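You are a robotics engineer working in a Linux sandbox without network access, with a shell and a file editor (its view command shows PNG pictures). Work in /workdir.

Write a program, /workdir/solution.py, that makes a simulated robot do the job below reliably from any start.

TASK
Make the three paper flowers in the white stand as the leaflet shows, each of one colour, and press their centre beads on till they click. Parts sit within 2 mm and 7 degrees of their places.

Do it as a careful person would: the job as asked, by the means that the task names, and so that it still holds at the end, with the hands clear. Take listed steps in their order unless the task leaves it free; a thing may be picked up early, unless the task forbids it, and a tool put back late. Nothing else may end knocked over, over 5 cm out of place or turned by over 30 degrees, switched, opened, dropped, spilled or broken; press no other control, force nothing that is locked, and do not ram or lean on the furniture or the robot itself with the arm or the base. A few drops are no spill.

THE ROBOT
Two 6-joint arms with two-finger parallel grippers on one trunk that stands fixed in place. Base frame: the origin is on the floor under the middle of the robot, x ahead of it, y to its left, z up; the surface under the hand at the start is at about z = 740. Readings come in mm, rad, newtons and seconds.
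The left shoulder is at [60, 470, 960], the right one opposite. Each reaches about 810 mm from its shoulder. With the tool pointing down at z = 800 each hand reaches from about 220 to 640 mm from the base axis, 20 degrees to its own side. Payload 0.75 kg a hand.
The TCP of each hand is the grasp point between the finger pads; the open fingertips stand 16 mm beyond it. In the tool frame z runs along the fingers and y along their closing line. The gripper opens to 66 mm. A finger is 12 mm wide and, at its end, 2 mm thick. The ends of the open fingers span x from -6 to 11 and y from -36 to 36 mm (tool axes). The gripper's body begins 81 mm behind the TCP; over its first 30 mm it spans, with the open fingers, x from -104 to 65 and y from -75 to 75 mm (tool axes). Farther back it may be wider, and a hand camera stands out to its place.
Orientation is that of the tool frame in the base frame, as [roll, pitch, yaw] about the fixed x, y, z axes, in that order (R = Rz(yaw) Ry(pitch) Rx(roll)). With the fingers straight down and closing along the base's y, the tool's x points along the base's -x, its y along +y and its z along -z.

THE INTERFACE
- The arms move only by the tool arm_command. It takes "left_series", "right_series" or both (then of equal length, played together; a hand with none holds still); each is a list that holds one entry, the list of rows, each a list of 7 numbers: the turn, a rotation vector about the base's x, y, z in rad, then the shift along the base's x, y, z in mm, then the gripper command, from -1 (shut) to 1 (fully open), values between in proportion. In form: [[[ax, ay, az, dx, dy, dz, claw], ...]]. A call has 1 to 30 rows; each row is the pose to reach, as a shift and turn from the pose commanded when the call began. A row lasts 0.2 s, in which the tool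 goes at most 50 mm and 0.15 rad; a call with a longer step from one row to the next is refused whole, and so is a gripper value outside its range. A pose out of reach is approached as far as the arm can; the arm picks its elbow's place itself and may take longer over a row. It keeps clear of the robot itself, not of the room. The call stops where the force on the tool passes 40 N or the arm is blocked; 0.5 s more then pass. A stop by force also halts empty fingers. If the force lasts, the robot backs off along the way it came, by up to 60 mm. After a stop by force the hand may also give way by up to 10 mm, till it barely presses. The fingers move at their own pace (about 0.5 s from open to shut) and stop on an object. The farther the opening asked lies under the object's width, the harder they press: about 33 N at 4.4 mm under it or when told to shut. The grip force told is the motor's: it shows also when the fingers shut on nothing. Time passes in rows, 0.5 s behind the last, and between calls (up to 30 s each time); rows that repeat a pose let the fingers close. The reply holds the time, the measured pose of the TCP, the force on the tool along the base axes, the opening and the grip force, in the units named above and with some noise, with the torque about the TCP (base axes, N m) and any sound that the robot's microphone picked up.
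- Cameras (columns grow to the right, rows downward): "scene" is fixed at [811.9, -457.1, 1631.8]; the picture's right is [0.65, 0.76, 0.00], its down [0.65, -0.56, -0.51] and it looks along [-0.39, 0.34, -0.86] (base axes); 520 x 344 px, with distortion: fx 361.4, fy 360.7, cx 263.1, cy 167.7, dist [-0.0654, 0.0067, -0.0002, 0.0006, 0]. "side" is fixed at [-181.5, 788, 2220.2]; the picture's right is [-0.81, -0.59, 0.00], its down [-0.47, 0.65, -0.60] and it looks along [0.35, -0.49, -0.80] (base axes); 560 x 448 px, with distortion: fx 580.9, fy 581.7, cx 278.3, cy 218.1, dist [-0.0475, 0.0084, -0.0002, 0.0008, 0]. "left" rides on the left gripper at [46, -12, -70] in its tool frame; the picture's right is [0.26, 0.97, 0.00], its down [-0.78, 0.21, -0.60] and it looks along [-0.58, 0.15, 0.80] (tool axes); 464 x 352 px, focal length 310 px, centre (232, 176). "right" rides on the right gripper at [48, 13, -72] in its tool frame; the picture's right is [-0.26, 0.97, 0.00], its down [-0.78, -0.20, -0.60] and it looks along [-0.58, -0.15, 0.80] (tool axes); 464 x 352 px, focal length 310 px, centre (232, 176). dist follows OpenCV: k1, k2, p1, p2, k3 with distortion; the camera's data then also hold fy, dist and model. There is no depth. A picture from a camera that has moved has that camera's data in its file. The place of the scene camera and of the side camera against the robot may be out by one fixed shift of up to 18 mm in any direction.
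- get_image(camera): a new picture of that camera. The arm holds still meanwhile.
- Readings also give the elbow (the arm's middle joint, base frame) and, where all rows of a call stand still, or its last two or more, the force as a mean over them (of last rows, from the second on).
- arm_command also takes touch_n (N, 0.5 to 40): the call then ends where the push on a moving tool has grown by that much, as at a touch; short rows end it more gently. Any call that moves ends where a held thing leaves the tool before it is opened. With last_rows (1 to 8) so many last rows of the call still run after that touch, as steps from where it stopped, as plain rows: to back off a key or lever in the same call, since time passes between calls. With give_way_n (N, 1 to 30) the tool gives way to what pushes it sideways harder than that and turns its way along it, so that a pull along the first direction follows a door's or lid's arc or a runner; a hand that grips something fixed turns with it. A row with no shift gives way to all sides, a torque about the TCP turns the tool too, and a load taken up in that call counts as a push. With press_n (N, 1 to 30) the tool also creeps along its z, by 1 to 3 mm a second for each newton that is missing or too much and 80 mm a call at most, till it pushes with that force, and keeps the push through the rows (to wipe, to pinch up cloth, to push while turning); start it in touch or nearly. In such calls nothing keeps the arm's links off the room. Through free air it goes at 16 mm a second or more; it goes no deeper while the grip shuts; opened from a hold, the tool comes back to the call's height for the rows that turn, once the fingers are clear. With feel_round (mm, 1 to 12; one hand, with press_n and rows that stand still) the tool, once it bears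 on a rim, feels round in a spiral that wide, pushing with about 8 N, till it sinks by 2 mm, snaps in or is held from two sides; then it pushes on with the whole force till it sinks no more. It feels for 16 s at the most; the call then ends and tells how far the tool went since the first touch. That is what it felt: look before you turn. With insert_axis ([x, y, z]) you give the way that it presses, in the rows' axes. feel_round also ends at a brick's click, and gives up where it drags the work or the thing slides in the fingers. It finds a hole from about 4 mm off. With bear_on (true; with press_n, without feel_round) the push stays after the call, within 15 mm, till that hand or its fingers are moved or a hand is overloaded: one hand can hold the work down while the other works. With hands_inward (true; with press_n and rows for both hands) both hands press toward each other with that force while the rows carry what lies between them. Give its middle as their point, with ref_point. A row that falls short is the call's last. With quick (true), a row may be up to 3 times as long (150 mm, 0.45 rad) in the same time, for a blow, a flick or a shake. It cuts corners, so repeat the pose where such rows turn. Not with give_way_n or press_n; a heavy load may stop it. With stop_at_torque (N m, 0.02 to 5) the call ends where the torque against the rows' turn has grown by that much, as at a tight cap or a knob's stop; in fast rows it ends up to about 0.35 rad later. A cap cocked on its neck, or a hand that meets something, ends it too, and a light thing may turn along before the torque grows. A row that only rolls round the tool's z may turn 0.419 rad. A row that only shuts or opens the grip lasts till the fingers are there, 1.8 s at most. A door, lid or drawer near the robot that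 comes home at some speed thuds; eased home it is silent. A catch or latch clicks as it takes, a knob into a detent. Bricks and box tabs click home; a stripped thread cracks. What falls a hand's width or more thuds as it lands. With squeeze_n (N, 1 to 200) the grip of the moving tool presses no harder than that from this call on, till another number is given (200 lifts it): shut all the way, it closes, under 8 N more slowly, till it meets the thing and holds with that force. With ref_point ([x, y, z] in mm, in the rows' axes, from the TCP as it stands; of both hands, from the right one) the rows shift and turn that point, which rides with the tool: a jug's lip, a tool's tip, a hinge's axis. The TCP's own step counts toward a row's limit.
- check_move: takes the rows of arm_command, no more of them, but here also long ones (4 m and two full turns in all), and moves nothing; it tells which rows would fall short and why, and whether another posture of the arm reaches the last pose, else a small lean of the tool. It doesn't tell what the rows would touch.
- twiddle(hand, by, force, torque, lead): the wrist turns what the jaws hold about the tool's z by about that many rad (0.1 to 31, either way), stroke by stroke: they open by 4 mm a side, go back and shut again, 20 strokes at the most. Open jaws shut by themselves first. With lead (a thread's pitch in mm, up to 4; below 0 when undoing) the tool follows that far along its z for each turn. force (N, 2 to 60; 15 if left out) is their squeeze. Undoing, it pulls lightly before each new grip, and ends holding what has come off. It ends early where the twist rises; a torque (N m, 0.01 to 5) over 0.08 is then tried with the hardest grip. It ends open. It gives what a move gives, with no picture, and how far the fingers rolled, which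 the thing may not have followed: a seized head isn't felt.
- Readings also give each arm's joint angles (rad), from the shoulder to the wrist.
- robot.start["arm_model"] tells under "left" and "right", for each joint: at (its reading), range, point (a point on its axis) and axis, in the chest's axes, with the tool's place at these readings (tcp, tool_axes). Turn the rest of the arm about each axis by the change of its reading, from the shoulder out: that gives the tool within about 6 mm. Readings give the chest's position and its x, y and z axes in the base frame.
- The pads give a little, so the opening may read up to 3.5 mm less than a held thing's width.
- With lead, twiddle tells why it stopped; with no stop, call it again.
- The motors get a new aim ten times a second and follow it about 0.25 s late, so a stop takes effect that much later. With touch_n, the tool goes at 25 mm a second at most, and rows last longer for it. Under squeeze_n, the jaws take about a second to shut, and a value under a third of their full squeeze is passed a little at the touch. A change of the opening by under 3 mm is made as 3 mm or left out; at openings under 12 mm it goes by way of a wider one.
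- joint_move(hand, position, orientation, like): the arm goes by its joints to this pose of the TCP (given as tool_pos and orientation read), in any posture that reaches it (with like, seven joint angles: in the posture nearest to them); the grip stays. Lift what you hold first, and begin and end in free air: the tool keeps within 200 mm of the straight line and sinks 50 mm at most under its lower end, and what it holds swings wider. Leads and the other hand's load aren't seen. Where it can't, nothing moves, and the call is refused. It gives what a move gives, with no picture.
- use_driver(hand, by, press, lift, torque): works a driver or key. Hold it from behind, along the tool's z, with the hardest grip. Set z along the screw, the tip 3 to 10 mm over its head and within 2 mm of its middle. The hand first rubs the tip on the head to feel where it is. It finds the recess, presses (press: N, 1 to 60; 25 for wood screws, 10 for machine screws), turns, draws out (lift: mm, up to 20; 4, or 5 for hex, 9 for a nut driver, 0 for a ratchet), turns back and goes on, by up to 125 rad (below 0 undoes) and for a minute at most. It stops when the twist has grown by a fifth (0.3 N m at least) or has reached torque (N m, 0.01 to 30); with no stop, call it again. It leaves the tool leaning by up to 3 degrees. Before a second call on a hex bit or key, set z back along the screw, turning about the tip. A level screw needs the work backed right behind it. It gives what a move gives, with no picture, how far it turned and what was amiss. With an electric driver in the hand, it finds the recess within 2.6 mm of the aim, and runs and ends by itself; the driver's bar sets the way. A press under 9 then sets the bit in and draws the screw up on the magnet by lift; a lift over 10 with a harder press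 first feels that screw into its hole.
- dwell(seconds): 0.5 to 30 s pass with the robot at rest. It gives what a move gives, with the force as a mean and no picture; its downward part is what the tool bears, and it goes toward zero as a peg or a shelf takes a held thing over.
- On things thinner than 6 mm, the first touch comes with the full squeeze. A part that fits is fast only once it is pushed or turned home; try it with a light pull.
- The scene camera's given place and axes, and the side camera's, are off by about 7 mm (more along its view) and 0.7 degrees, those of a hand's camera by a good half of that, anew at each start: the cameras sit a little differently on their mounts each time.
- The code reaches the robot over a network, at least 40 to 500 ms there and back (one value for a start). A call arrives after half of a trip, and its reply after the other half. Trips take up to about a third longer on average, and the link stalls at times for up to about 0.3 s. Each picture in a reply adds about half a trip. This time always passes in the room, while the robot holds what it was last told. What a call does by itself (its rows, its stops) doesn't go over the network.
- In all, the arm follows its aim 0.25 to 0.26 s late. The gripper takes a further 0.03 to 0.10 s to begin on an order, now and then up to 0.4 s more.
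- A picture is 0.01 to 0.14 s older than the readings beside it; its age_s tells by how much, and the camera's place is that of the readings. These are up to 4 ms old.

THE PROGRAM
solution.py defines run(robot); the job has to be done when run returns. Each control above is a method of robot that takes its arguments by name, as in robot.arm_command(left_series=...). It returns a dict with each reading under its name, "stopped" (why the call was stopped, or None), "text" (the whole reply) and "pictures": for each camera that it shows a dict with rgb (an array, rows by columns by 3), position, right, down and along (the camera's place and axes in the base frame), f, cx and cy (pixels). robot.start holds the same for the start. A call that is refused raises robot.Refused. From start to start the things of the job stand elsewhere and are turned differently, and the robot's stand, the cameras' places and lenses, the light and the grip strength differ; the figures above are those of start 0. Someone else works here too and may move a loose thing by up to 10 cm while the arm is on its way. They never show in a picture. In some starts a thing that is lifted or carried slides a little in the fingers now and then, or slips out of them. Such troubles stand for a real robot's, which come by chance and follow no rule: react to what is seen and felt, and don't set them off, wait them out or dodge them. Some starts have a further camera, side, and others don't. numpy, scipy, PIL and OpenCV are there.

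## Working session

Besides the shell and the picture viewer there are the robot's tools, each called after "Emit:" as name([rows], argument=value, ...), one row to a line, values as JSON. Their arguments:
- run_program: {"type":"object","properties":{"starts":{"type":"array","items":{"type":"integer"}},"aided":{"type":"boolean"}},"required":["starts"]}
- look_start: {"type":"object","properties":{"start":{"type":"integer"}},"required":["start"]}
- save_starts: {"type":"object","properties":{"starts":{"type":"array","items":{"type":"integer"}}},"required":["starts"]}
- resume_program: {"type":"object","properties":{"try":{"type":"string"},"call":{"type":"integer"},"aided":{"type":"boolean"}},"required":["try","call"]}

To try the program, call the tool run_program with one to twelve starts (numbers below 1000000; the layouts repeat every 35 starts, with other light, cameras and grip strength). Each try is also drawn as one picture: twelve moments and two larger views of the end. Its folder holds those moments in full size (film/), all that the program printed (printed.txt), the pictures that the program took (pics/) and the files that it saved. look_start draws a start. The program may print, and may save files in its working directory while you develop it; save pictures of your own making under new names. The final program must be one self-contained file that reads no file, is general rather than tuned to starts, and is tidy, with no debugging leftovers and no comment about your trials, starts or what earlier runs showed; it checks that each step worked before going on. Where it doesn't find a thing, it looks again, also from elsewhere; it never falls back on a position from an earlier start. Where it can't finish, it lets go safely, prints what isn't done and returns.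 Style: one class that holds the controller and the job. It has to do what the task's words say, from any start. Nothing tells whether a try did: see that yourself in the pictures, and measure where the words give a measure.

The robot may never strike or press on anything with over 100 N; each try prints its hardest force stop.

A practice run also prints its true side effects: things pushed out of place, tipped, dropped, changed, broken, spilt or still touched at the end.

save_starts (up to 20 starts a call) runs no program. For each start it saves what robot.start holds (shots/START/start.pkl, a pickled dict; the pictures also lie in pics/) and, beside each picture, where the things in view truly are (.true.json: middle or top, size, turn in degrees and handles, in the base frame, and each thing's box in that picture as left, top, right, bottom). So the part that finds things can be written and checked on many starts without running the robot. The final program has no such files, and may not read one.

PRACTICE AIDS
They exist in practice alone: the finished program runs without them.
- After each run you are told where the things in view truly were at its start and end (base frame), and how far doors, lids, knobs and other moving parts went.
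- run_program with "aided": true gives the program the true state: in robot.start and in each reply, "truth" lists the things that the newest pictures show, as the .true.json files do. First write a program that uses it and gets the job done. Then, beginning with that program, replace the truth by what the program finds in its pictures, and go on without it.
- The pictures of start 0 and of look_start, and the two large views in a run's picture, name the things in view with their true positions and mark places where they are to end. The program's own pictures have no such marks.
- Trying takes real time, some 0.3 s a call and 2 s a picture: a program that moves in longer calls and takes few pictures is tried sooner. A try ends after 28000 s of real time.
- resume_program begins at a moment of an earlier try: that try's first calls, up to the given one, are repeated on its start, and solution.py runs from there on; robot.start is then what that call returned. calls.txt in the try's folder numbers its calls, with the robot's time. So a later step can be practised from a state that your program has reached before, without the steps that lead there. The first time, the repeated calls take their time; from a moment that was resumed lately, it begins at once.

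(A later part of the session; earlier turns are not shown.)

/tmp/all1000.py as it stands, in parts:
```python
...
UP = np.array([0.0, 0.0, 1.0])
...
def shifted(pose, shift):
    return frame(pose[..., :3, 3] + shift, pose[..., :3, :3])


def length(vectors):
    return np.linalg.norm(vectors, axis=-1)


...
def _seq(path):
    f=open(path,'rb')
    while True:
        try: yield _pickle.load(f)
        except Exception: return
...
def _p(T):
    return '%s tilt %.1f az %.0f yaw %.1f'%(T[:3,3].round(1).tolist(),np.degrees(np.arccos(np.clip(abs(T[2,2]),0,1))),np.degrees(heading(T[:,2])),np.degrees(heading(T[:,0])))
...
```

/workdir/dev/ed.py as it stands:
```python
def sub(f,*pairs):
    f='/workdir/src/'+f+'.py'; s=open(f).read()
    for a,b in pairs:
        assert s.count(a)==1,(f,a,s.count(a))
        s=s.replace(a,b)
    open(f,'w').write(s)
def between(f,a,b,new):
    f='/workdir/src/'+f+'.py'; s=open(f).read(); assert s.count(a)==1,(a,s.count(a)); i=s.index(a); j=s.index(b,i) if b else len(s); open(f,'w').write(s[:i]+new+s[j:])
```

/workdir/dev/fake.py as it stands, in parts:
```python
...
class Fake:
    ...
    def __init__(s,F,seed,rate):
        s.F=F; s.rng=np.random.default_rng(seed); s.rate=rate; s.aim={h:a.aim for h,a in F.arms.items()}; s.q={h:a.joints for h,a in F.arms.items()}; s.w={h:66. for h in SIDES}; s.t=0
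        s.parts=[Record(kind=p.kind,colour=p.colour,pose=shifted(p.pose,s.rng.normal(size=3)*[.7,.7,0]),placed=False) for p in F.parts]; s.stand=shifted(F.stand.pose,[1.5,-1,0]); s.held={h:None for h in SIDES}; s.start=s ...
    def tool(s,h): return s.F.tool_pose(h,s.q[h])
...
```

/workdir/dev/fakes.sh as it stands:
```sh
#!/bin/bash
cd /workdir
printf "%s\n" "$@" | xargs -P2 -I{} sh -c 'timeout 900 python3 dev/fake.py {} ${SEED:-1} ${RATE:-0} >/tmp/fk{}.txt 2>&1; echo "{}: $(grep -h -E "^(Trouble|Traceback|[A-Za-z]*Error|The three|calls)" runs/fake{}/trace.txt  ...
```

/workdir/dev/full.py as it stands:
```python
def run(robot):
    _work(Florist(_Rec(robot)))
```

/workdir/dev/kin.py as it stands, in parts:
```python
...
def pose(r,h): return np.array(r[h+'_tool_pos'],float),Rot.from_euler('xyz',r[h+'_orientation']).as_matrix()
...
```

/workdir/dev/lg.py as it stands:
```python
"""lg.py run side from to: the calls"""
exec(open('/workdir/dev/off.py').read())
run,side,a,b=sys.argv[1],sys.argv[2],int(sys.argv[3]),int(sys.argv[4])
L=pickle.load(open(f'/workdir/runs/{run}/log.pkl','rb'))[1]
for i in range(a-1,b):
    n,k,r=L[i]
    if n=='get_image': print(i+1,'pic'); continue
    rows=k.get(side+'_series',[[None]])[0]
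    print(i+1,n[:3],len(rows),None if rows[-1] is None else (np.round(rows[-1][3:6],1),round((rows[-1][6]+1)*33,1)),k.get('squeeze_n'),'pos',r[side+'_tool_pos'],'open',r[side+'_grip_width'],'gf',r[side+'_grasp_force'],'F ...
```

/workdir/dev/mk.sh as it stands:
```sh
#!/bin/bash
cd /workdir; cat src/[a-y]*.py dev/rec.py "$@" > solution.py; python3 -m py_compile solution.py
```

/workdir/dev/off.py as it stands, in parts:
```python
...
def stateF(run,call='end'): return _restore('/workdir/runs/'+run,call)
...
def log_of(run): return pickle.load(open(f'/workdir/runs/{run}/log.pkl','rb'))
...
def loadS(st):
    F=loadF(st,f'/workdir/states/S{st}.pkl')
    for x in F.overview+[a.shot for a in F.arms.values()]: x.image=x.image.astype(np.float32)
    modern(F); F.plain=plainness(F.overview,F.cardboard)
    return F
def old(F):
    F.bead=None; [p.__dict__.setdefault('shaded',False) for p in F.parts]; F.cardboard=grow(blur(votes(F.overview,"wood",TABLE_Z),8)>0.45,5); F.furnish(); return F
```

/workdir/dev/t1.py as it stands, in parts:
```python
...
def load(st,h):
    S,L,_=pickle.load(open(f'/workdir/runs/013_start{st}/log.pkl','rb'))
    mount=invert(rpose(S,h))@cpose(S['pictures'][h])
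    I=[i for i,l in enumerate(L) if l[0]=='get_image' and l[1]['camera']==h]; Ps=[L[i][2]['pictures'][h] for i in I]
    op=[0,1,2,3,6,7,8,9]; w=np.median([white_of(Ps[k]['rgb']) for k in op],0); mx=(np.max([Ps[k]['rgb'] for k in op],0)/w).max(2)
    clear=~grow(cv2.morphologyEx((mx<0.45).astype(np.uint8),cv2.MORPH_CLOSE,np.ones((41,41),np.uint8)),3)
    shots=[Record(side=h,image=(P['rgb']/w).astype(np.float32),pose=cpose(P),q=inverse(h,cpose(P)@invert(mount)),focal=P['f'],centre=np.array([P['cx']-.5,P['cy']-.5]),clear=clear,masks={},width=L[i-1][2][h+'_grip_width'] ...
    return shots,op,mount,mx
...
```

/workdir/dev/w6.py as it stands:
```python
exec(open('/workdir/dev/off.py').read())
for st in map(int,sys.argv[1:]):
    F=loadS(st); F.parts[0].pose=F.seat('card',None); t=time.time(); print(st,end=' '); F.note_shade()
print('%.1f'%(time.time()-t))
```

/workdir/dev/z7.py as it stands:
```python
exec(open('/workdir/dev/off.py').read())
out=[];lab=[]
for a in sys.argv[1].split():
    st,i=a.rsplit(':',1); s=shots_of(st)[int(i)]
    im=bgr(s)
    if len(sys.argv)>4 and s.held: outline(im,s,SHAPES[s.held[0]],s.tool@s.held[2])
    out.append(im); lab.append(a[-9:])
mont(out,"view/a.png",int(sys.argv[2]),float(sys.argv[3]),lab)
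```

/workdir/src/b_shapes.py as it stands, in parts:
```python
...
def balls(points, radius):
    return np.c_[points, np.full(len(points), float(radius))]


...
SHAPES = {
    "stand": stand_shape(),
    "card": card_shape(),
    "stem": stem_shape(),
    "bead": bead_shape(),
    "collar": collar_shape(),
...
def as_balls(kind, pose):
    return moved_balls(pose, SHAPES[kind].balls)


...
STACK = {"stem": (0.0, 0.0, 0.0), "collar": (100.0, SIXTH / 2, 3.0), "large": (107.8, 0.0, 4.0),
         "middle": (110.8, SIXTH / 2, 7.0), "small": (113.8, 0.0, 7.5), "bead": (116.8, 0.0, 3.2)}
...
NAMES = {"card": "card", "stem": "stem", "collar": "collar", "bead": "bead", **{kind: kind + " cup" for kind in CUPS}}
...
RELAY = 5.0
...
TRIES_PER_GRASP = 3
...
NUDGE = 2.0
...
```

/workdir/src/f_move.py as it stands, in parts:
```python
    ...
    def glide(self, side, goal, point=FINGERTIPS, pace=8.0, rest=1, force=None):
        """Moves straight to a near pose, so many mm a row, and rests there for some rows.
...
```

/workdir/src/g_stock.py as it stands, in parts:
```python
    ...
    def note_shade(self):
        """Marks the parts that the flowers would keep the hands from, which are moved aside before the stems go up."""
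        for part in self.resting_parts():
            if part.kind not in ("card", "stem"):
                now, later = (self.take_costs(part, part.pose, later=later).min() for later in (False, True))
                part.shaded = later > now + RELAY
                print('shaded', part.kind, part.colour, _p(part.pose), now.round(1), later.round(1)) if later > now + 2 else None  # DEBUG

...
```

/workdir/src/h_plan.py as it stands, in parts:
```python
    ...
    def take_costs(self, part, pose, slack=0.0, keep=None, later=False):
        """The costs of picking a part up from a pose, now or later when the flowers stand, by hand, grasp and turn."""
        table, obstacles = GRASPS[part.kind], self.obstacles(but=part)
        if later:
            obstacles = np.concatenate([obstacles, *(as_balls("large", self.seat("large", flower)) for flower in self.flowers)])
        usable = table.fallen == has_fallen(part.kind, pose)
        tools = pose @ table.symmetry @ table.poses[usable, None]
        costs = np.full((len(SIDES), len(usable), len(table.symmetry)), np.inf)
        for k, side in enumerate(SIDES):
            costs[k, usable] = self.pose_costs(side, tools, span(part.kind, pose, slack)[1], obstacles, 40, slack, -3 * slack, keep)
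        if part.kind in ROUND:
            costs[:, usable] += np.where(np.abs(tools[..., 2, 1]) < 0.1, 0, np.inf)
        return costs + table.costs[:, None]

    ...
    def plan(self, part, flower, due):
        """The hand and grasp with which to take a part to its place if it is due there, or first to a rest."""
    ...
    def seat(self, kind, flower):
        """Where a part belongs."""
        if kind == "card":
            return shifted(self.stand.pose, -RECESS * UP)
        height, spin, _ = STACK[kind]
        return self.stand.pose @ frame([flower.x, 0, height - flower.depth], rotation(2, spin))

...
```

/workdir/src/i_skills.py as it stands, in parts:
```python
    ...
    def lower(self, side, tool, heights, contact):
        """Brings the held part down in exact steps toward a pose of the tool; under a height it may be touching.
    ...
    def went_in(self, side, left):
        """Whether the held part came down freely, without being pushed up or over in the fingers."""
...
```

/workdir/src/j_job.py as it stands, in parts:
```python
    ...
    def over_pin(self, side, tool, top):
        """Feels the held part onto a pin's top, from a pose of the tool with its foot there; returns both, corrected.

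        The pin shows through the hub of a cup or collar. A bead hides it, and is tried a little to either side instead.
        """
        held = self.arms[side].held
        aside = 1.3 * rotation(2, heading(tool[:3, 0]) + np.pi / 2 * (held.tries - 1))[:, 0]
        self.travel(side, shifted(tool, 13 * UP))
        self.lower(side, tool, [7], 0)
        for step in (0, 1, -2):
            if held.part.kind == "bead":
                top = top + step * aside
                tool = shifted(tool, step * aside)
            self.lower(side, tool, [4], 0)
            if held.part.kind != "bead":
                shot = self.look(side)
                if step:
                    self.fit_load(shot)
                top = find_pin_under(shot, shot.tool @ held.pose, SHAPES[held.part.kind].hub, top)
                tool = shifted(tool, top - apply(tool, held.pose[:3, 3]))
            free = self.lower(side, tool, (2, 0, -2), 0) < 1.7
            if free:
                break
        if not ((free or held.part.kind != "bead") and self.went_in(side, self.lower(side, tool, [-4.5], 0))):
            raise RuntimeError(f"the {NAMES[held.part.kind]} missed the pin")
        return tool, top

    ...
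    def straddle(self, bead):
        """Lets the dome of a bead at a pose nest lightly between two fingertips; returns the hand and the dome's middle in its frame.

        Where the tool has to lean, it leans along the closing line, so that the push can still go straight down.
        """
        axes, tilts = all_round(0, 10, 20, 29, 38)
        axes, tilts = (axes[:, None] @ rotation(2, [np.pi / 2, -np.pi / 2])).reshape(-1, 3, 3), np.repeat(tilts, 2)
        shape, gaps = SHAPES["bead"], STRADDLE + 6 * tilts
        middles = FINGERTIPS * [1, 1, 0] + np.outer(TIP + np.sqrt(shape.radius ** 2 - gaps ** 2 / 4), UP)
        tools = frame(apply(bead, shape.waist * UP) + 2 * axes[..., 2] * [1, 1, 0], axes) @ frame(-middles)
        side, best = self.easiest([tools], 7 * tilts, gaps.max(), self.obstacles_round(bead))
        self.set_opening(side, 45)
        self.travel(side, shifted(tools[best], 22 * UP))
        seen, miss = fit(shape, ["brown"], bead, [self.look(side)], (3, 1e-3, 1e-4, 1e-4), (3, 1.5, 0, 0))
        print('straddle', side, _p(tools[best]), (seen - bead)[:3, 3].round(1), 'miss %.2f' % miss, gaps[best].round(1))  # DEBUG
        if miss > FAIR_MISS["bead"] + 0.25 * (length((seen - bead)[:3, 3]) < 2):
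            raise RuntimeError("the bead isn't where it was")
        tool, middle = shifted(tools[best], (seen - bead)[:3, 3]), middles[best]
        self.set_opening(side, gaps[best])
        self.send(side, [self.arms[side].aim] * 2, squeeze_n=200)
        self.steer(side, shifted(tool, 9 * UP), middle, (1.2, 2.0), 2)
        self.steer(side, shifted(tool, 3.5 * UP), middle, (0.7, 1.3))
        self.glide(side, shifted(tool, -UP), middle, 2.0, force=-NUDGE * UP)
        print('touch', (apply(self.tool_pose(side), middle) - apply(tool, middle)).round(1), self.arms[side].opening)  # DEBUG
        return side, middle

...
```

```bash
cd /workdir && for p in "54 missed the small" "57 missed the middle" "57 sits badly" "63 get round"; do set -- $p; s=$1; shift; echo "---- $s"; grep -v -E "lowered|^travel" runs/032_start$s/trace.txt | grep -B9 -A3 -m1 "$*" | cut -c1-170; done; for s in 55 57 62; do grep "^== call" runs/032_start$s/trace.txt | awk '{printf "%s:%s ", $5, substr($6,1,3)} END{print ""}'; done
```

```text
---- 54
   pic 54 call 196 left close_views
pin score 1.0
lean pink [-2.1  0.2  0. ]
petals middle pink spin 0.2 plain 0.80 True
== call 196 t 348 small pink
plan small left cost 2.7 take 0.7 grasp 28 direct
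   pic 55 call 199 left pick
check small [559.4, 92.8, 748.0] tilt 0.0 az 0 yaw 61.0 -> [559.5, 93.9, 748.0] tilt 0.0 az 0 yaw 59.3 0.009
shut small left 0.0 miss [ 0.6 -0.3  1. ] [552.7, 94.0, 766.1] tilt 34.0 az -1 yaw -0.7
Trouble: the fingers missed the small cup.
== call 206 t 370 small pink
   pic 56 call 208 left views_of
   pic 57 call 210 left views_of
---- 57
   pic 49 call 186 left close_views
pin score 1.0
lean pink [-1.8 -1.6  0. ]
petals large pink spin 0.2 plain 0.89 True
== call 186 t 366 middle pink
plan middle left cost 2.6 take 1.3 grasp 5 direct
   pic 50 call 189 left pick
check middle [301.6, 347.1, 744.9] tilt 30.2 az -179 yaw 6.7 -> [300.8, 345.9, 749.2] tilt 36.0 az 178 yaw 7.7 0.037
shut middle left 0.0 miss [-0.5 -0.   0.9] [294.7, 342.6, 772.2] tilt 12.9 az 70 yaw 159.8
Trouble: the fingers missed the middle cup.
== call 195 t 386 middle pink
   pic 51 call 197 left views_of
   pic 52 call 199 left views_of
---- 57
petals middle pink spin 0.5 plain 0.85 True
== call 233 t 455 small pink
plan small left cost 3.2 take 0.5 grasp 24 direct
   pic 60 call 237 left pick
check small [578.5, 142.7, 748.0] tilt 0.0 az 0 yaw 48.8 -> [579.0, 142.2, 748.0] tilt 0.0 az 0 yaw 49.0 0.004
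shut small left 29.0 miss [-0.  -0.3 -0.2] [576.9, 148.5, 766.7] tilt 30.0 az -71 yaw -71.0
   pic 61 call 243 left pick
load small moved [-1.  -0.3  2.4] turn [-2.1  7.1 -0.1] miss 0.021 shown 0.85 29.0
== call 243 t 478 small pink
Trouble: the small cup sits badly in the fingers.
== call 245 t 482 small pink
put down [428.0, 496.0, 740.0] tilt 0.0 az 0 yaw 0.0 [435.2, 496.9, 760.2] tilt 31.1 az -167 yaw 175.8 10.0
== call 250 t 504 small pink
---- 63
== call 220 t 404 middle pink
   pic 57 call 221 left close_views
pin score 0.99
lean pink [-0.5  0.   0. ]
petals middle pink spin 0.1 plain 0.83 True
== call 221 t 404 small pink
plan small left cost 2.8 take 0.8 grasp 6 direct
   pic 58 call 223 left pick
check small [645.5, 133.2, 740.0] tilt 0.0 az 0 yaw 37.4 -> [645.9, 133.8, 740.0] tilt 0.0 az 0 yaw 36.5 0.007
Trouble: the fingers don't get round the small cup.
== call 229 t 420 small pink
   pic 59 call 231 left views_of
   pic 60 call 233 left views_of
77:car 119:car 159:car 161:ste 178:ste 212:ste 212:col 238:col 281:col 281:lar 300:lar 353:lar 353:mid 386:mid 406:mid 431:mid 470:mid 470:sma 506:sma 521:sma 552:sma 592:sma 592:bea 611:bea 631:bea 670:bea 701:bea 701:bea 701:TES 718:TES 
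73:car 115:car 148:car 162:ste 179:ste 228:ste 228:col 243:col 294:col 294:lar 310:lar 366:lar 366:mid 386:mid 391:mid 404:mid 455:mid 455:sma 478:sma 482:sma 504:sma 524:sma 555:sma 555:bea 568:bea 597:bea 615:bea 619:bea 647:bea 694:bea 712:bea 712:bea 712:TES 
85:car 136:car 166:car 169:ste 192:ste 234:ste 234:col 253:col 295:col 295:lar 318:lar 387:lar 387:mid 410:mid 457:mid 457:sma 474:sma 512:sma 512:bea 528:bea 539:bea 555:bea 579:bea 594:bea 603:bea 628:bea 673:bea 705:bea 705:bea 705:TES 
```

```bash
cd /workdir && python3 dev/lg.py 032_start54 left 198 206 | cut -c1-170; python3 dev/lg.py 032_start63 left 222 229 | cut -c1-170;  python3 dev/lg.py 032_start57 left 188 195 | cut -c1-170; python3 dev/z7.py "032_start54:55 032_start54:56 032_start63:58 032_start63:59 032_start57:50 032_start57:51" 3 .9; python3 - <<'E'
exec(open('/workdir/dev/off.py').read())
F=loadS(13); p=[p for p in F.parts if p.kind=='middle' and p.colour=='yellow'][0]; print(_p(p.pose),_p(F.stand.pose))
for sl in (0,1.): print(F.take_costs(p,p.pose,sl).min(),F.take_costs(p,p.pose,sl,later=True).min())
print(SHAPES['large'].balls.round(1)[:12],len(SHAPES['large'].balls))
E
```

```text
198 arm 15 (array([  72.7,   44.8, -117.7]), 66.0) None pos [553.3, 82.8, 807.9] open 65.9 gf 0.0 F [1.1, -1.7, 2.0]
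199 pic
200 arm 3 (array([0., 0., 0.]), 45.0) 5 pos [552.5, 84.1, 804.2] open 44.9 gf 0.2 F [-2.3, 2.1, 1.6]
201 arm 4 (array([  1. ,  -0.5, -29.2]), 45.0) None pos [550.6, 83.8, 775.2] open 44.9 gf 0.1 F [-4.9, 3.9, 2.5]
202 arm 2 (array([ 2.6, -1. ,  4.4]), 45.0) None pos [551.9, 83.8, 777.4] open 44.9 gf 0.1 F [-5.1, 5.3, 1.7]
203 arm 4 (array([ -4.8,   0.1, -20. ]), 45.0) None pos [553.5, 83.5, 764.0] open 44.9 gf 0.1 F [0.7, -0.4, 3.2]
204 arm 2 (array([0., 0., 0.]), 0.0) 5 pos [552.7, 81.3, 763.7] open 0.0 gf 0.6 F [0.0, -1.6, 4.7]
205 arm 3 (array([0., 0., 0.]), 43.0) 5 pos [550.9, 78.7, 764.3] open 42.3 gf 0.0 F [-1.3, 0.3, 4.3]
206 arm 7 (array([ 1.6, -6.8, 54.5]), 43.0) None pos [550.0, 80.2, 796.2] open 42.7 gf 0.0 F [1.8, -2.6, -4.1]
222 arm 10 (array([ 130. ,   35.6, -125.3]), 66.0) None pos [636.2, 144.0, 795.6] open 66.0 gf 0.1 F [-1.0, -1.3, 1.3]
223 pic
224 arm 3 (array([0., 0., 0.]), 45.0) 5 pos [636.2, 143.8, 794.2] open 44.8 gf 0.0 F [-0.3, 0.1, 1.2]
225 arm 4 (array([  2.5,  -0.4, -28.1]), 45.0) None pos [637.2, 143.9, 766.5] open 44.8 gf 0.1 F [-3.6, 0.9, 2.9]
226 arm 4 (array([ -1.9,  -5.3, -13.5]), 45.0) None pos [638.6, 145.4, 753.1] open 44.8 gf 0.1 F [-3.5, 1.8, 2.9]
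227 arm 15 (array([3.3, 1.9, 4.4]), 45.0) None pos [640.0, 144.1, 756.1] open 44.8 gf 0.0 F [-6.7, 3.7, 2.5]
228 arm 2 (array([1.5, 1.8, 4.3]), 45.0) None pos [640.0, 143.8, 757.6] open 44.8 gf 0.1 F [-6.1, 1.7, 1.6]
229 arm 7 (array([ 0.8, -2.8, 49.3]), 45.0) None pos [639.0, 144.7, 787.4] open 44.8 gf 0.1 F [0.7, -0.2, -3.0]
188 arm 3 (array([ -0.2,   0.2, -24.4]), 66.0) None pos [294.2, 348.6, 812.2] open 66.1 gf 0.0 F [0.2, -0.8, 2.4]
189 pic
190 arm 3 (array([0., 0., 0.]), 57.0) 5 pos [293.7, 349.9, 811.5] open 57.4 gf 0.0 F [-0.6, -0.3, 1.4]
191 arm 4 (array([ -4.1,  -2. , -27.7]), 57.0) None pos [291.4, 347.7, 785.3] open 57.4 gf 0.0 F [1.2, 0.2, 2.3]
192 arm 4 (array([  1.9,  -1. , -13.3]), 57.0) None pos [290.6, 347.5, 772.6] open 57.4 gf 0.1 F [-0.2, 1.2, 2.5]
193 arm 2 (array([0., 0., 0.]), 0.0) 5 pos [290.1, 347.3, 772.0] open 0.0 gf 0.0 F [-0.3, 0.2, 0.2]
194 arm 3 (array([0., 0., 0.]), 55.0) 5 pos [290.1, 347.2, 771.9] open 54.8 gf 0.1 F [-0.5, 0.2, 0.4]
195 arm 7 (array([-0. , -1.7, 39.4]), 55.0) None pos [289.6, 346.8, 805.4] open 54.8 gf 0.1 F [0.9, -0.9, -2.8]
[581.2, 10.9, 740.0] tilt 0.0 az 0 yaw 27.0 [478.0, -72.0, 787.0] tilt 0.0 az 0 yaw 90.0
inf inf
4.5313027402501875 8.16622505395139
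[[ 26.    0.   11.    2. ]
 [ 25.4   5.4  11.    2. ]
 [ 23.8  10.6  11.    2. ]
 [ 21.   15.3  11.    2. ]
 [ 17.4  19.3  11.    2. ]
 [ 13.   22.5  11.    2. ]
 [  8.   24.7  11.    2. ]
 [  2.7  25.9  11.    2. ]
 [ -2.7  25.9  11.    2. ]
 [ -8.   24.7  11.    2. ]
 [-13.   22.5  11.    2. ]
 [-17.4  19.3  11.    2. ]] 51
```

View /workdir/view/a.png

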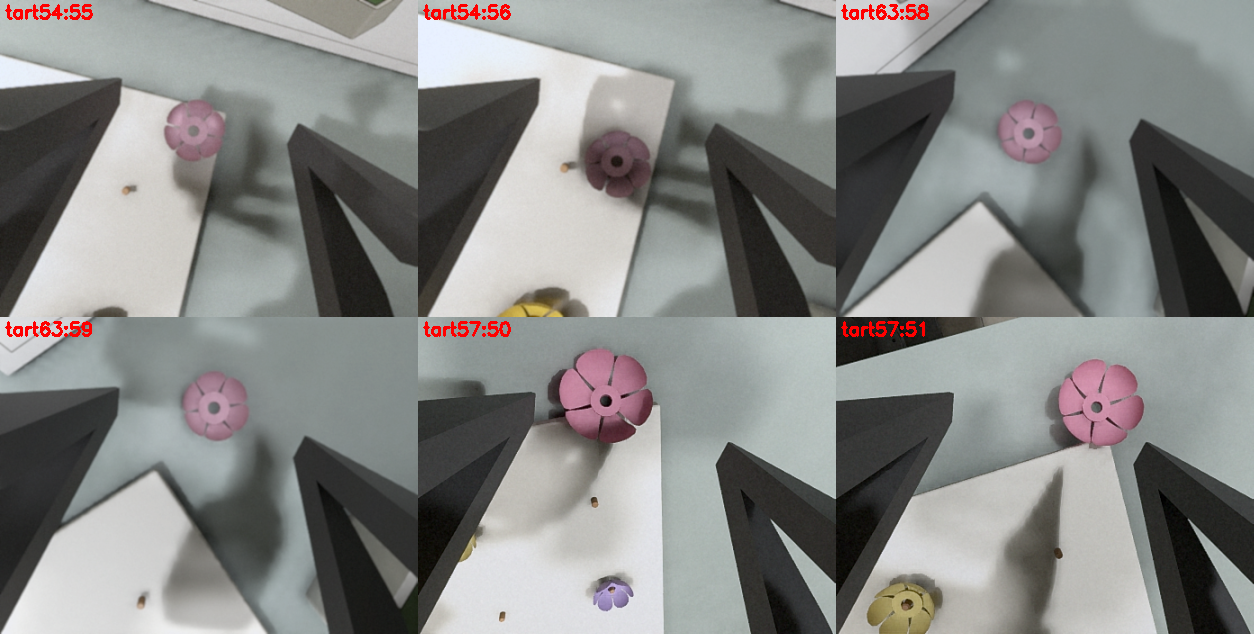

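```bash
cd /workdir && python3 - <<'E'
exec(open('/workdir/dev/off.py').read())
for run,a,b in (('032_start63',225,229),('032_start54',201,204)):
  for n in log_of(run)[2]:
    if a<=n['call']<=b: print(n['call'],n['m0'],n['m1'],n['rest'],_p(n['goal']),(n['j1']-n['j0'])*1000,n['j1'])
# statistics of the last approach
import glob
M=[]
for f in glob.glob('runs/03[12]_start*/trace.txt'):
    for l in open(f):
        if l.startswith('shut '): M.append([float(x) for x in l[l.index('[')+1:l.index(']')].split()])
M=np.array(M); print(len(M),np.percentile(length(M),[50,90,97,100]))
E
grep -h "^Trouble" runs/03[12]_start*/trace.txt | cut -c1-60 | sort | uniq -c | sort -rn | head -30
```

```text
225 [-1.85 -0.29 26.57] [-1.04 -0.04 -1.39] 1 [641.9, 139.2, 771.4] tilt 38.0 az -54 yaw -53.5 [  3.43  55.62  -7.27 -55.89 -42.52  75.  ] [-0.42 -0.33  0.8  -0.61  0.61 -2.24]
226 [-1.04 -0.04 12.61] [ 0.36  1.58 -0.9 ] 1 [641.9, 139.2, 757.4] tilt 38.0 az -54 yaw -53.5 [  2.21  29.9  -12.89  -9.94 -14.79   9.  ] [-0.41 -0.3   0.79 -0.62  0.59 -2.23]
227 [ 0.36  1.58 -0.9 ] [1.72 0.17 2.1 ] 14 [641.9, 139.2, 757.4] tilt 38.0 az -54 yaw -53.5 [  0.08   3.03 -17.88   9.03  16.07  -4.  ] [-0.41 -0.3   0.77 -0.61  0.61 -2.24]
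228 [1.72 0.17 2.1 ] [ 1.68 -0.17  3.55] 1 [641.9, 139.2, 757.4] tilt 38.0 az -54 yaw -53.5 [ -0.2    0.23  -8.19   9.96  11.81 -10.  ] [-0.41 -0.3   0.77 -0.6   0.62 -2.25]
229 [  0.   0. -35.] [-0.92  0.75 -5.2 ] 1 [643.5, 139.0, 796.0] tilt 38.0 az -53 yaw -54.2 [  0.08 -53.29  -8.93  62.99  72.47 -82.  ] [-0.41 -0.35  0.76 -0.53  0.7  -2.33]
201 [-1.07  0.9  27.19] [-2.72  0.16 -1.96] 1 [552.7, 94.0, 780.1] tilt 34.0 az -1 yaw -0.7 [  2.58  47.69   9.4   18.08 -55.23  -5.  ] [-0.78 -0.45  0.98  0.63  0.65  1.94]
202 [-2.72  0.16 -1.96] [-1.57  0.13  0.16] 1 [552.7, 94.0, 780.1] tilt 34.0 az -1 yaw -0.7 [  2.    -0.38  -8.82 -11.01   8.23  19.  ] [-0.78 -0.45  0.98  0.62  0.66  1.96]
203 [-1.57  0.13 14.16] [ 0.58 -0.25  0.99] 1 [552.7, 94.0, 766.1] tilt 34.0 az -1 yaw -0.7 [  0.83  26.93   1.58  37.16 -33.43 -44.  ] [-0.78 -0.42  0.98  0.66  0.63  1.92]
324 [0.87 1.4  1.99 3.3 ]
     17 Trouble: the right arm stopped (stopped in row 2 (right hand
     14 Trouble: the stand isn't where it was.
     14 Trouble: the bead isn't where it was.
     13 Trouble: the middle cup isn't where it was.
     10 Trouble: the bead missed the pin.
     10 Trouble: no grasp is found for a yellow middle cup.
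      8 Trouble: the right arm stopped (stopped in row 1 (right hand
      6 Trouble: the small cup isn't where it was.
      6 Trouble: the right arm stopped (stopped in row 5 (right hand
      6 Trouble: the fingers missed the bead.
      4 Trouble: the middle cup missed the pin.
      4 Trouble: the large cup missed the pin.
      4 Trouble: the collar isn't where it was.
      4 Trouble: no grasp is found for a purple middle cup.
      3 Trouble: there is no way to push the middle cup free.
      3 Trouble: the small cup sits badly in the fingers.
      3 Trouble: the collar missed the pin.
      2 Trouble: the stem missed its hole.
      2 Trouble: the right arm stopped (out of reach).
      2 Trouble: the left arm stopped (stopped in row 7 (left hand):
      2 Trouble: the large cup isn't where it was.
      2 Trouble: the fingers don't get round the middle cup.
      2 Trouble: the bead isn't in its place.
      1 Trouble: the small cup missed the pin.
      1 Trouble: the small cup isn't in its place.
      1 Trouble: the right arm stopped (stopped in row 9 (right hand
      1 Trouble: the right arm stopped (stopped in row 4 (right hand
      1 Trouble: the right arm stopped (stopped in row 17 (right han
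      1 Trouble: the right arm stopped (stopped in row 15 (right han
      1 Trouble: the middle cup isn't on the pin.
```

```bash
cd /workdir && python3 - <<'E'
exec(open('/workdir/dev/ed.py').read())
sub('g_stock',('''self.take_costs(part, part.pose, later=later).min() for later in (False, True))
                part.shaded = later > now + RELAY
''','''self.take_costs(part, part.pose, 1.0, later=later).min() for later in (False, True))
                part.shaded = later > max(now + 2, RELAY)
'''),('if later > now + 2 else None','if later > now + 0.7 else None'))
E
python3 dev/w6.py 0 2 3 4 5 6 7 8 9 10 11 12 13 14 15 16 17 18 19 22 23 24 25 26 27 28 29 30 31 32 33 34; python3 - <<'E'
exec(open('/workdir/dev/off.py').read())
F=old(stateF('031_start48',min(k for k in pickle.load(open('/workdir/runs/031_start48/marks.pkl','rb')) if k!='end'))); F.note_shade()
for s in range(52,64):
    r='032_start%d'%s; F=old(stateF(r,next(_seq(f'/workdir/runs/{r}/marks.seq'))[0])); print(s,end=' '); F.note_shade()
E
```

```text
0 2 3 4 5 shaded collar green [582.8, -182.8, 747.3] tilt 28.7 az 0 yaw 7.3 1.9 2.8
6 shaded collar green [548.0, -83.2, 740.0] tilt 0.0 az 0 yaw 29.7 0.5 1.4
7 8 9 10 11 12 13 shaded middle yellow [581.2, 10.9, 740.0] tilt 0.0 az 0 yaw 27.0 4.5 8.2
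14 15 16 17 18 19 22 23 24 25 shaded bead brown [357.6, -172.9, 740.0] tilt 0.0 az 0 yaw 1.8 0.4 1.2
26 27 28 29 shaded bead brown [468.9, -183.3, 755.5] tilt 90.0 az -175 yaw -174.9 0.1 1.8
30 31 32 33 34 3.1
shaded middle yellow [579.4, 10.7, 740.0] tilt 0.0 az 0 yaw 26.4 4.2 5.9
52 53 shaded bead brown [368.4, -50.2, 747.5] tilt 90.0 az -130 yaw -130.5 0.1 0.9
54 55 shaded collar green [561.5, -160.0, 740.0] tilt 0.0 az 0 yaw -0.9 1.2 3.2
56 57 58 59 60 61 62 63 
```

```bash
cd /workdir && python3 - <<'E'
exec(open('/workdir/dev/ed.py').read())
sub('h_plan',('''*(as_balls("large", self.seat("large", flower)) for flower in self.flowers)])''','''*(as_balls(kind, self.seat(kind, flower)) for kind, flower in product(STACK, self.flowers))])'''))
sub('g_stock',('later > max(now + 2, RELAY)','later > max(now + 1, RELAY)'))
E
python3 - <<'E'
exec(open('/workdir/dev/off.py').read())
M=sorted(k for k in pickle.load(open('/workdir/runs/031_start48/marks.pkl','rb')) if k!='end')
F=old(stateF('031_start48',M[0])); F.note_shade(); F=loadS(13); F.note_shade()
p=[p for p in F.parts if p.shaded][0]; t=time.time(); pl=F.plan(p,F.flowers[0],False); print(time.time()-t,_p(p.pose@pl.grasp))
for m in M[:40:4]:
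    F=old(stateF('031_start48',m)); p=[p for p in F.parts if p.kind=='middle' and p.colour=='yellow'][0]
    if p.pose is not None: print(m,_p(p.pose),_p(F.stand.pose),F.take_costs(p,p.pose,1.).min(),F.take_costs(p,p.pose,1.,later=True).min())
E
python3 dev/w6.py 0 2 3 4 5 6 7 8 9 10 11 12 14 15 16 17 18 19 22 23 24 25 26 27 28 29 30 31 32 33 34
```

```text
shaded middle yellow [579.4, 10.7, 740.0] tilt 0.0 az 0 yaw 26.4 4.2 5.9
shaded middle yellow [581.2, 10.9, 740.0] tilt 0.0 az 0 yaw 27.0 4.5 8.2
plan middle left cost 13.8 take 8.5 grasp 28 relay
11.211095333099365 [575.5, 14.6, 759.1] tilt 34.0 az -33 yaw -33.0
45 [579.4, 10.7, 740.0] tilt 0.0 az 0 yaw 26.4 [474.0, -74.0, 787.0] tilt 0.0 az 0 yaw 90.0 4.167111405138838 5.9051299807686775
86 [579.4, 10.7, 740.0] tilt 0.0 az 0 yaw 26.4 [474.4, -72.8, 787.0] tilt 0.0 az 0 yaw 90.2 4.144939548930817 inf
139 [579.4, 10.7, 740.0] tilt 0.0 az 0 yaw 26.4 [474.4, -72.8, 787.0] tilt 0.0 az 0 yaw 90.2 7.311640257243709 inf
168 [579.4, 10.7, 740.0] tilt 0.0 az 0 yaw 26.4 [474.4, -72.8, 787.0] tilt 0.0 az 0 yaw 90.2 7.311640257243709 inf
213 [579.4, 10.7, 740.0] tilt 0.0 az 0 yaw 26.4 [474.4, -72.8, 787.0] tilt 0.0 az 0 yaw 90.2 inf inf
269 [579.4, 10.7, 740.0] tilt 0.0 az 0 yaw 26.4 [474.4, -72.8, 787.0] tilt 0.0 az 0 yaw 90.2 inf inf
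301 [579.4, 10.7, 740.0] tilt 0.0 az 0 yaw 26.4 [474.4, -72.8, 787.0] tilt 0.0 az 0 yaw 90.2 inf inf
344 [579.4, 10.7, 740.0] tilt 0.0 az 0 yaw 26.4 [474.4, -72.8, 787.0] tilt 0.0 az 0 yaw 90.2 inf inf
400 [579.4, 10.7, 740.0] tilt 0.0 az 0 yaw 26.4 [474.4, -72.8, 787.0] tilt 0.0 az 0 yaw 90.2 inf inf
425 [579.4, 10.7, 740.0] tilt 0.0 az 0 yaw 26.4 [474.4, -72.8, 787.0] tilt 0.0 az 0 yaw 90.2 inf inf
0 2 3 4 5 shaded collar green [582.8, -182.8, 747.3] tilt 28.7 az 0 yaw 7.3 1.9 2.9
6 shaded collar green [548.0, -83.2, 740.0] tilt 0.0 az 0 yaw 29.7 0.5 1.4
7 8 9 10 11 12 14 15 shaded bead brown [414.2, -160.4, 747.5] tilt 90.0 az 61 yaw 60.6 1.3 2.3
16 17 18 19 22 23 24 25 shaded bead brown [357.6, -172.9, 740.0] tilt 0.0 az 0 yaw 1.8 0.4 1.2
26 27 28 29 shaded bead brown [468.9, -183.3, 755.5] tilt 90.0 az -175 yaw -174.9 0.1 1.8
30 31 32 33 34 3.0
```

```bash
cd /workdir && sed -i 's/pose=shifted(p.pose,s.rng.normal(size=3)\*\[.7,.7,0\]),placed=False) for p in F.parts\]/pose=shifted(F.settled(p.kind,p.pose),s.rng.normal(size=3)*[.7,.7,0]),placed=False) for p in F.parts]/' dev/fake.py && time RATE=0 dev/fakes.sh 13 29 && grep -E "^(== call|plan|put down|shaded|Trouble)" runs/fake13/trace.txt | head -16 | cut -c1-150; grep -E "^(straddle|touch)" runs/fake13/trace.txt runs/fake29/trace.txt| cut -c1-150
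```

```text
29: The three flowers are made. calls 635 t 1025  0 touches
13: the bead isn't in its place. 14 a brown bead isn't seen. Traceback (most recent call last): TimeoutError: dev limit calls 1323 t 2278  0 touches
== call 0 t 0 card None
plan card right cost 2.3 take 0.3 grasp 2 direct
== call 7 t 10 card None
== call 18 t 27 card None
== call 20 t 30 stem pink
plan middle left cost 14.7 take 9.4 grasp 24 relay
== call 30 t 49 stem pink
put down [428.0, 448.0, 740.0] tilt 0.0 az 0 yaw 0.0 [435.0, 447.7, 760.2] tilt 30.4 az 180 yaw 179.6 5.3
== call 36 t 64 stem pink
plan stem right cost 0.6 take 0.2 grasp 0 direct
== call 45 t 80 stem pink
== call 61 t 103 stem pink
== call 62 t 103 stem purple
plan stem right cost 0.5 take 0.3 grasp 0 direct
== call 72 t 124 stem purple
== call 88 t 146 stem purple
runs/fake13/trace.txt:straddle right [471.6, -5.8, 899.9] tilt 20.0 az 45 yaw -45.0 [ 0. -0.  0.] miss 0.05 9.6
runs/fake13/trace.txt:touch [-1.5 -1.9  0.2] 9.594395102393197
runs/fake13/trace.txt:straddle right [477.0, -140.4, 902.1] tilt 0.0 az 0 yaw -45.0 [ 0. -0.  0.] miss 0.07 7.5
runs/fake13/trace.txt:touch [-0.5 -0.8 -0.5] 7.500000000000001
runs/fake29/trace.txt:straddle left [471.5, 51.6, 901.4] tilt 10.0 az -45 yaw -135.0 [-0.1 -0.   0. ] miss 0.05 8.5
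runs/fake29/trace.txt:touch [-1.2  1.5 -0.2] 8.547197551196598
runs/fake29/trace.txt:straddle right [447.8, -91.3, 902.1] tilt 0.0 az 0 yaw -15.0 [ 0. -0.  0.] miss 0.07 7.5
runs/fake29/trace.txt:touch [-0.6 -1.4 -0.5] 7.500000000000001
runs/fake29/trace.txt:straddle right [461.3, -28.3, 919.4] tilt 10.0 az 45 yaw 135.0 [-0.  0.  0.] miss 0.06 8.5
runs/fake29/trace.txt:touch [-1.4 -0.3 -0.2] 8.547197551196598
real	2m40.153s
user	3m31.886s
sys	0m2.489s
```

```bash
cd /workdir && grep -v -E "^   pic|^travel" runs/fake13/trace.txt | grep -B34 -m1 "isn't in its place" | cut -c1-170
```

```text
press 21 False [0. 0. 0.] 7.500000000000001 [0, 0, 0]
  [573] heard: snap
press 24 True [0. 0. 0.] 7.500000000000001 [0, 0, 0]
eased [-3.4 -1.4 -1.3]
== call 576 t 944 bead purple
bead purple [ 0. -0.  0.] miss 0.07 True
bloom purple [-0.1  0.1 -0. ] spin -0.1 miss 0.03
== call 577 t 944 bead yellow
loose brown [ 412. -194.] 745.0 bead 0.005 [413.2, -198.3, 743.4] tilt 27.6 az 98 yaw 0.5
== call 581 t 950 bead yellow
plan bead right cost 1.2 take 0.3 grasp 0 direct
check bead [412.6, -194.1, 740.0] tilt 0.0 az 0 yaw 0.5 -> [412.4, -194.4, 744.7] tilt 0.0 az 0 yaw 1.3 0.004
shut bead right 14 miss [ 0.4 -0.3  0.4] [404.2, -189.9, 767.1] tilt 30.0 az -29 yaw -28.7
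load bead moved [ 0.7 -3.4 -1. ] turn [-23.8  -4.   -0.2] miss 0.007 shown 0.75 14
== call 588 t 959 bead yellow
load bead moved [ 0. -0. -0.] turn [-0. -0. -0.] miss 0.019 shown 0.75 14
pin score 1.0
sight [-0.1  0.1  0. ]
depth 6.0
  lowered 7 [-0.1 -0.2  0.3]
  lowered 4 [-0.  -0.3 -0.5]
  lowered 2 [ 0.4 -0.1  1.1]
  lowered 0 [-0.   0.2  0.3]
  lowered -2 [-0.2 -0.1 -0.3]
  lowered -4.5 [ 0.3 -0.1  0.4]
load bead moved [ 0. -0. -0.] turn [-0. -0.  0.] miss 0.037 shown 0.75 14
  lowered -6.0 [ 0.1 -0.2 -0.1]
   FAKE fell bead [477.1, -64.5, 794.5] tilt 90.0 az -73 yaw -72.6 side
== call 604 t 985 bead yellow
bead yellow [-0.1  0.3  0. ] miss 1.00 False
bead yellow [-1.4  1.4 -0. ] miss 1.00 False
bead yellow [1.5 0.8 0. ] miss 1.00 False
rim [ 9.1 25. ] 12.0
stand [479.5, -72.5, 787.0] tilt 0.0 az 0 yaw 90.0 True
Trouble: the bead isn't in its place.
```

```bash
cd /workdir && python3 - <<'E'
exec(open('/workdir/dev/ed.py').read())
sub('j_job',('''        if not ((free or held.part.kind != "bead") and self.went_in(side, self.lower(side, tool, [-4.5], 0))):
            raise RuntimeError(f"the {NAMES[held.part.kind]} missed the pin")
''','''        if held.part.kind == "bead" and not free:
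            raise RuntimeError("the bead doesn't find the pin")
        if not self.went_in(side, self.lower(side, tool, [-4.5], 0)):
            held.tries += TRIES_PER_GRASP * (held.part.kind == "bead")
            raise RuntimeError(f"the {NAMES[held.part.kind]} missed the pin")
'''),
('self.glide(side, shifted(tool, -UP), middle, 2.0, force=-NUDGE * UP)','self.glide(side, shifted(tool, -1.5 * UP), middle, 2.0, force=-0.4 * NUDGE * UP)'))
E
dev/fakes.sh 0 22 && dev/mk.sh dev/full.py
```

```text
22: The three flowers are made. calls 579 t 892  0 touches
0: The three flowers are made. calls 608 t 915  0 touches
```

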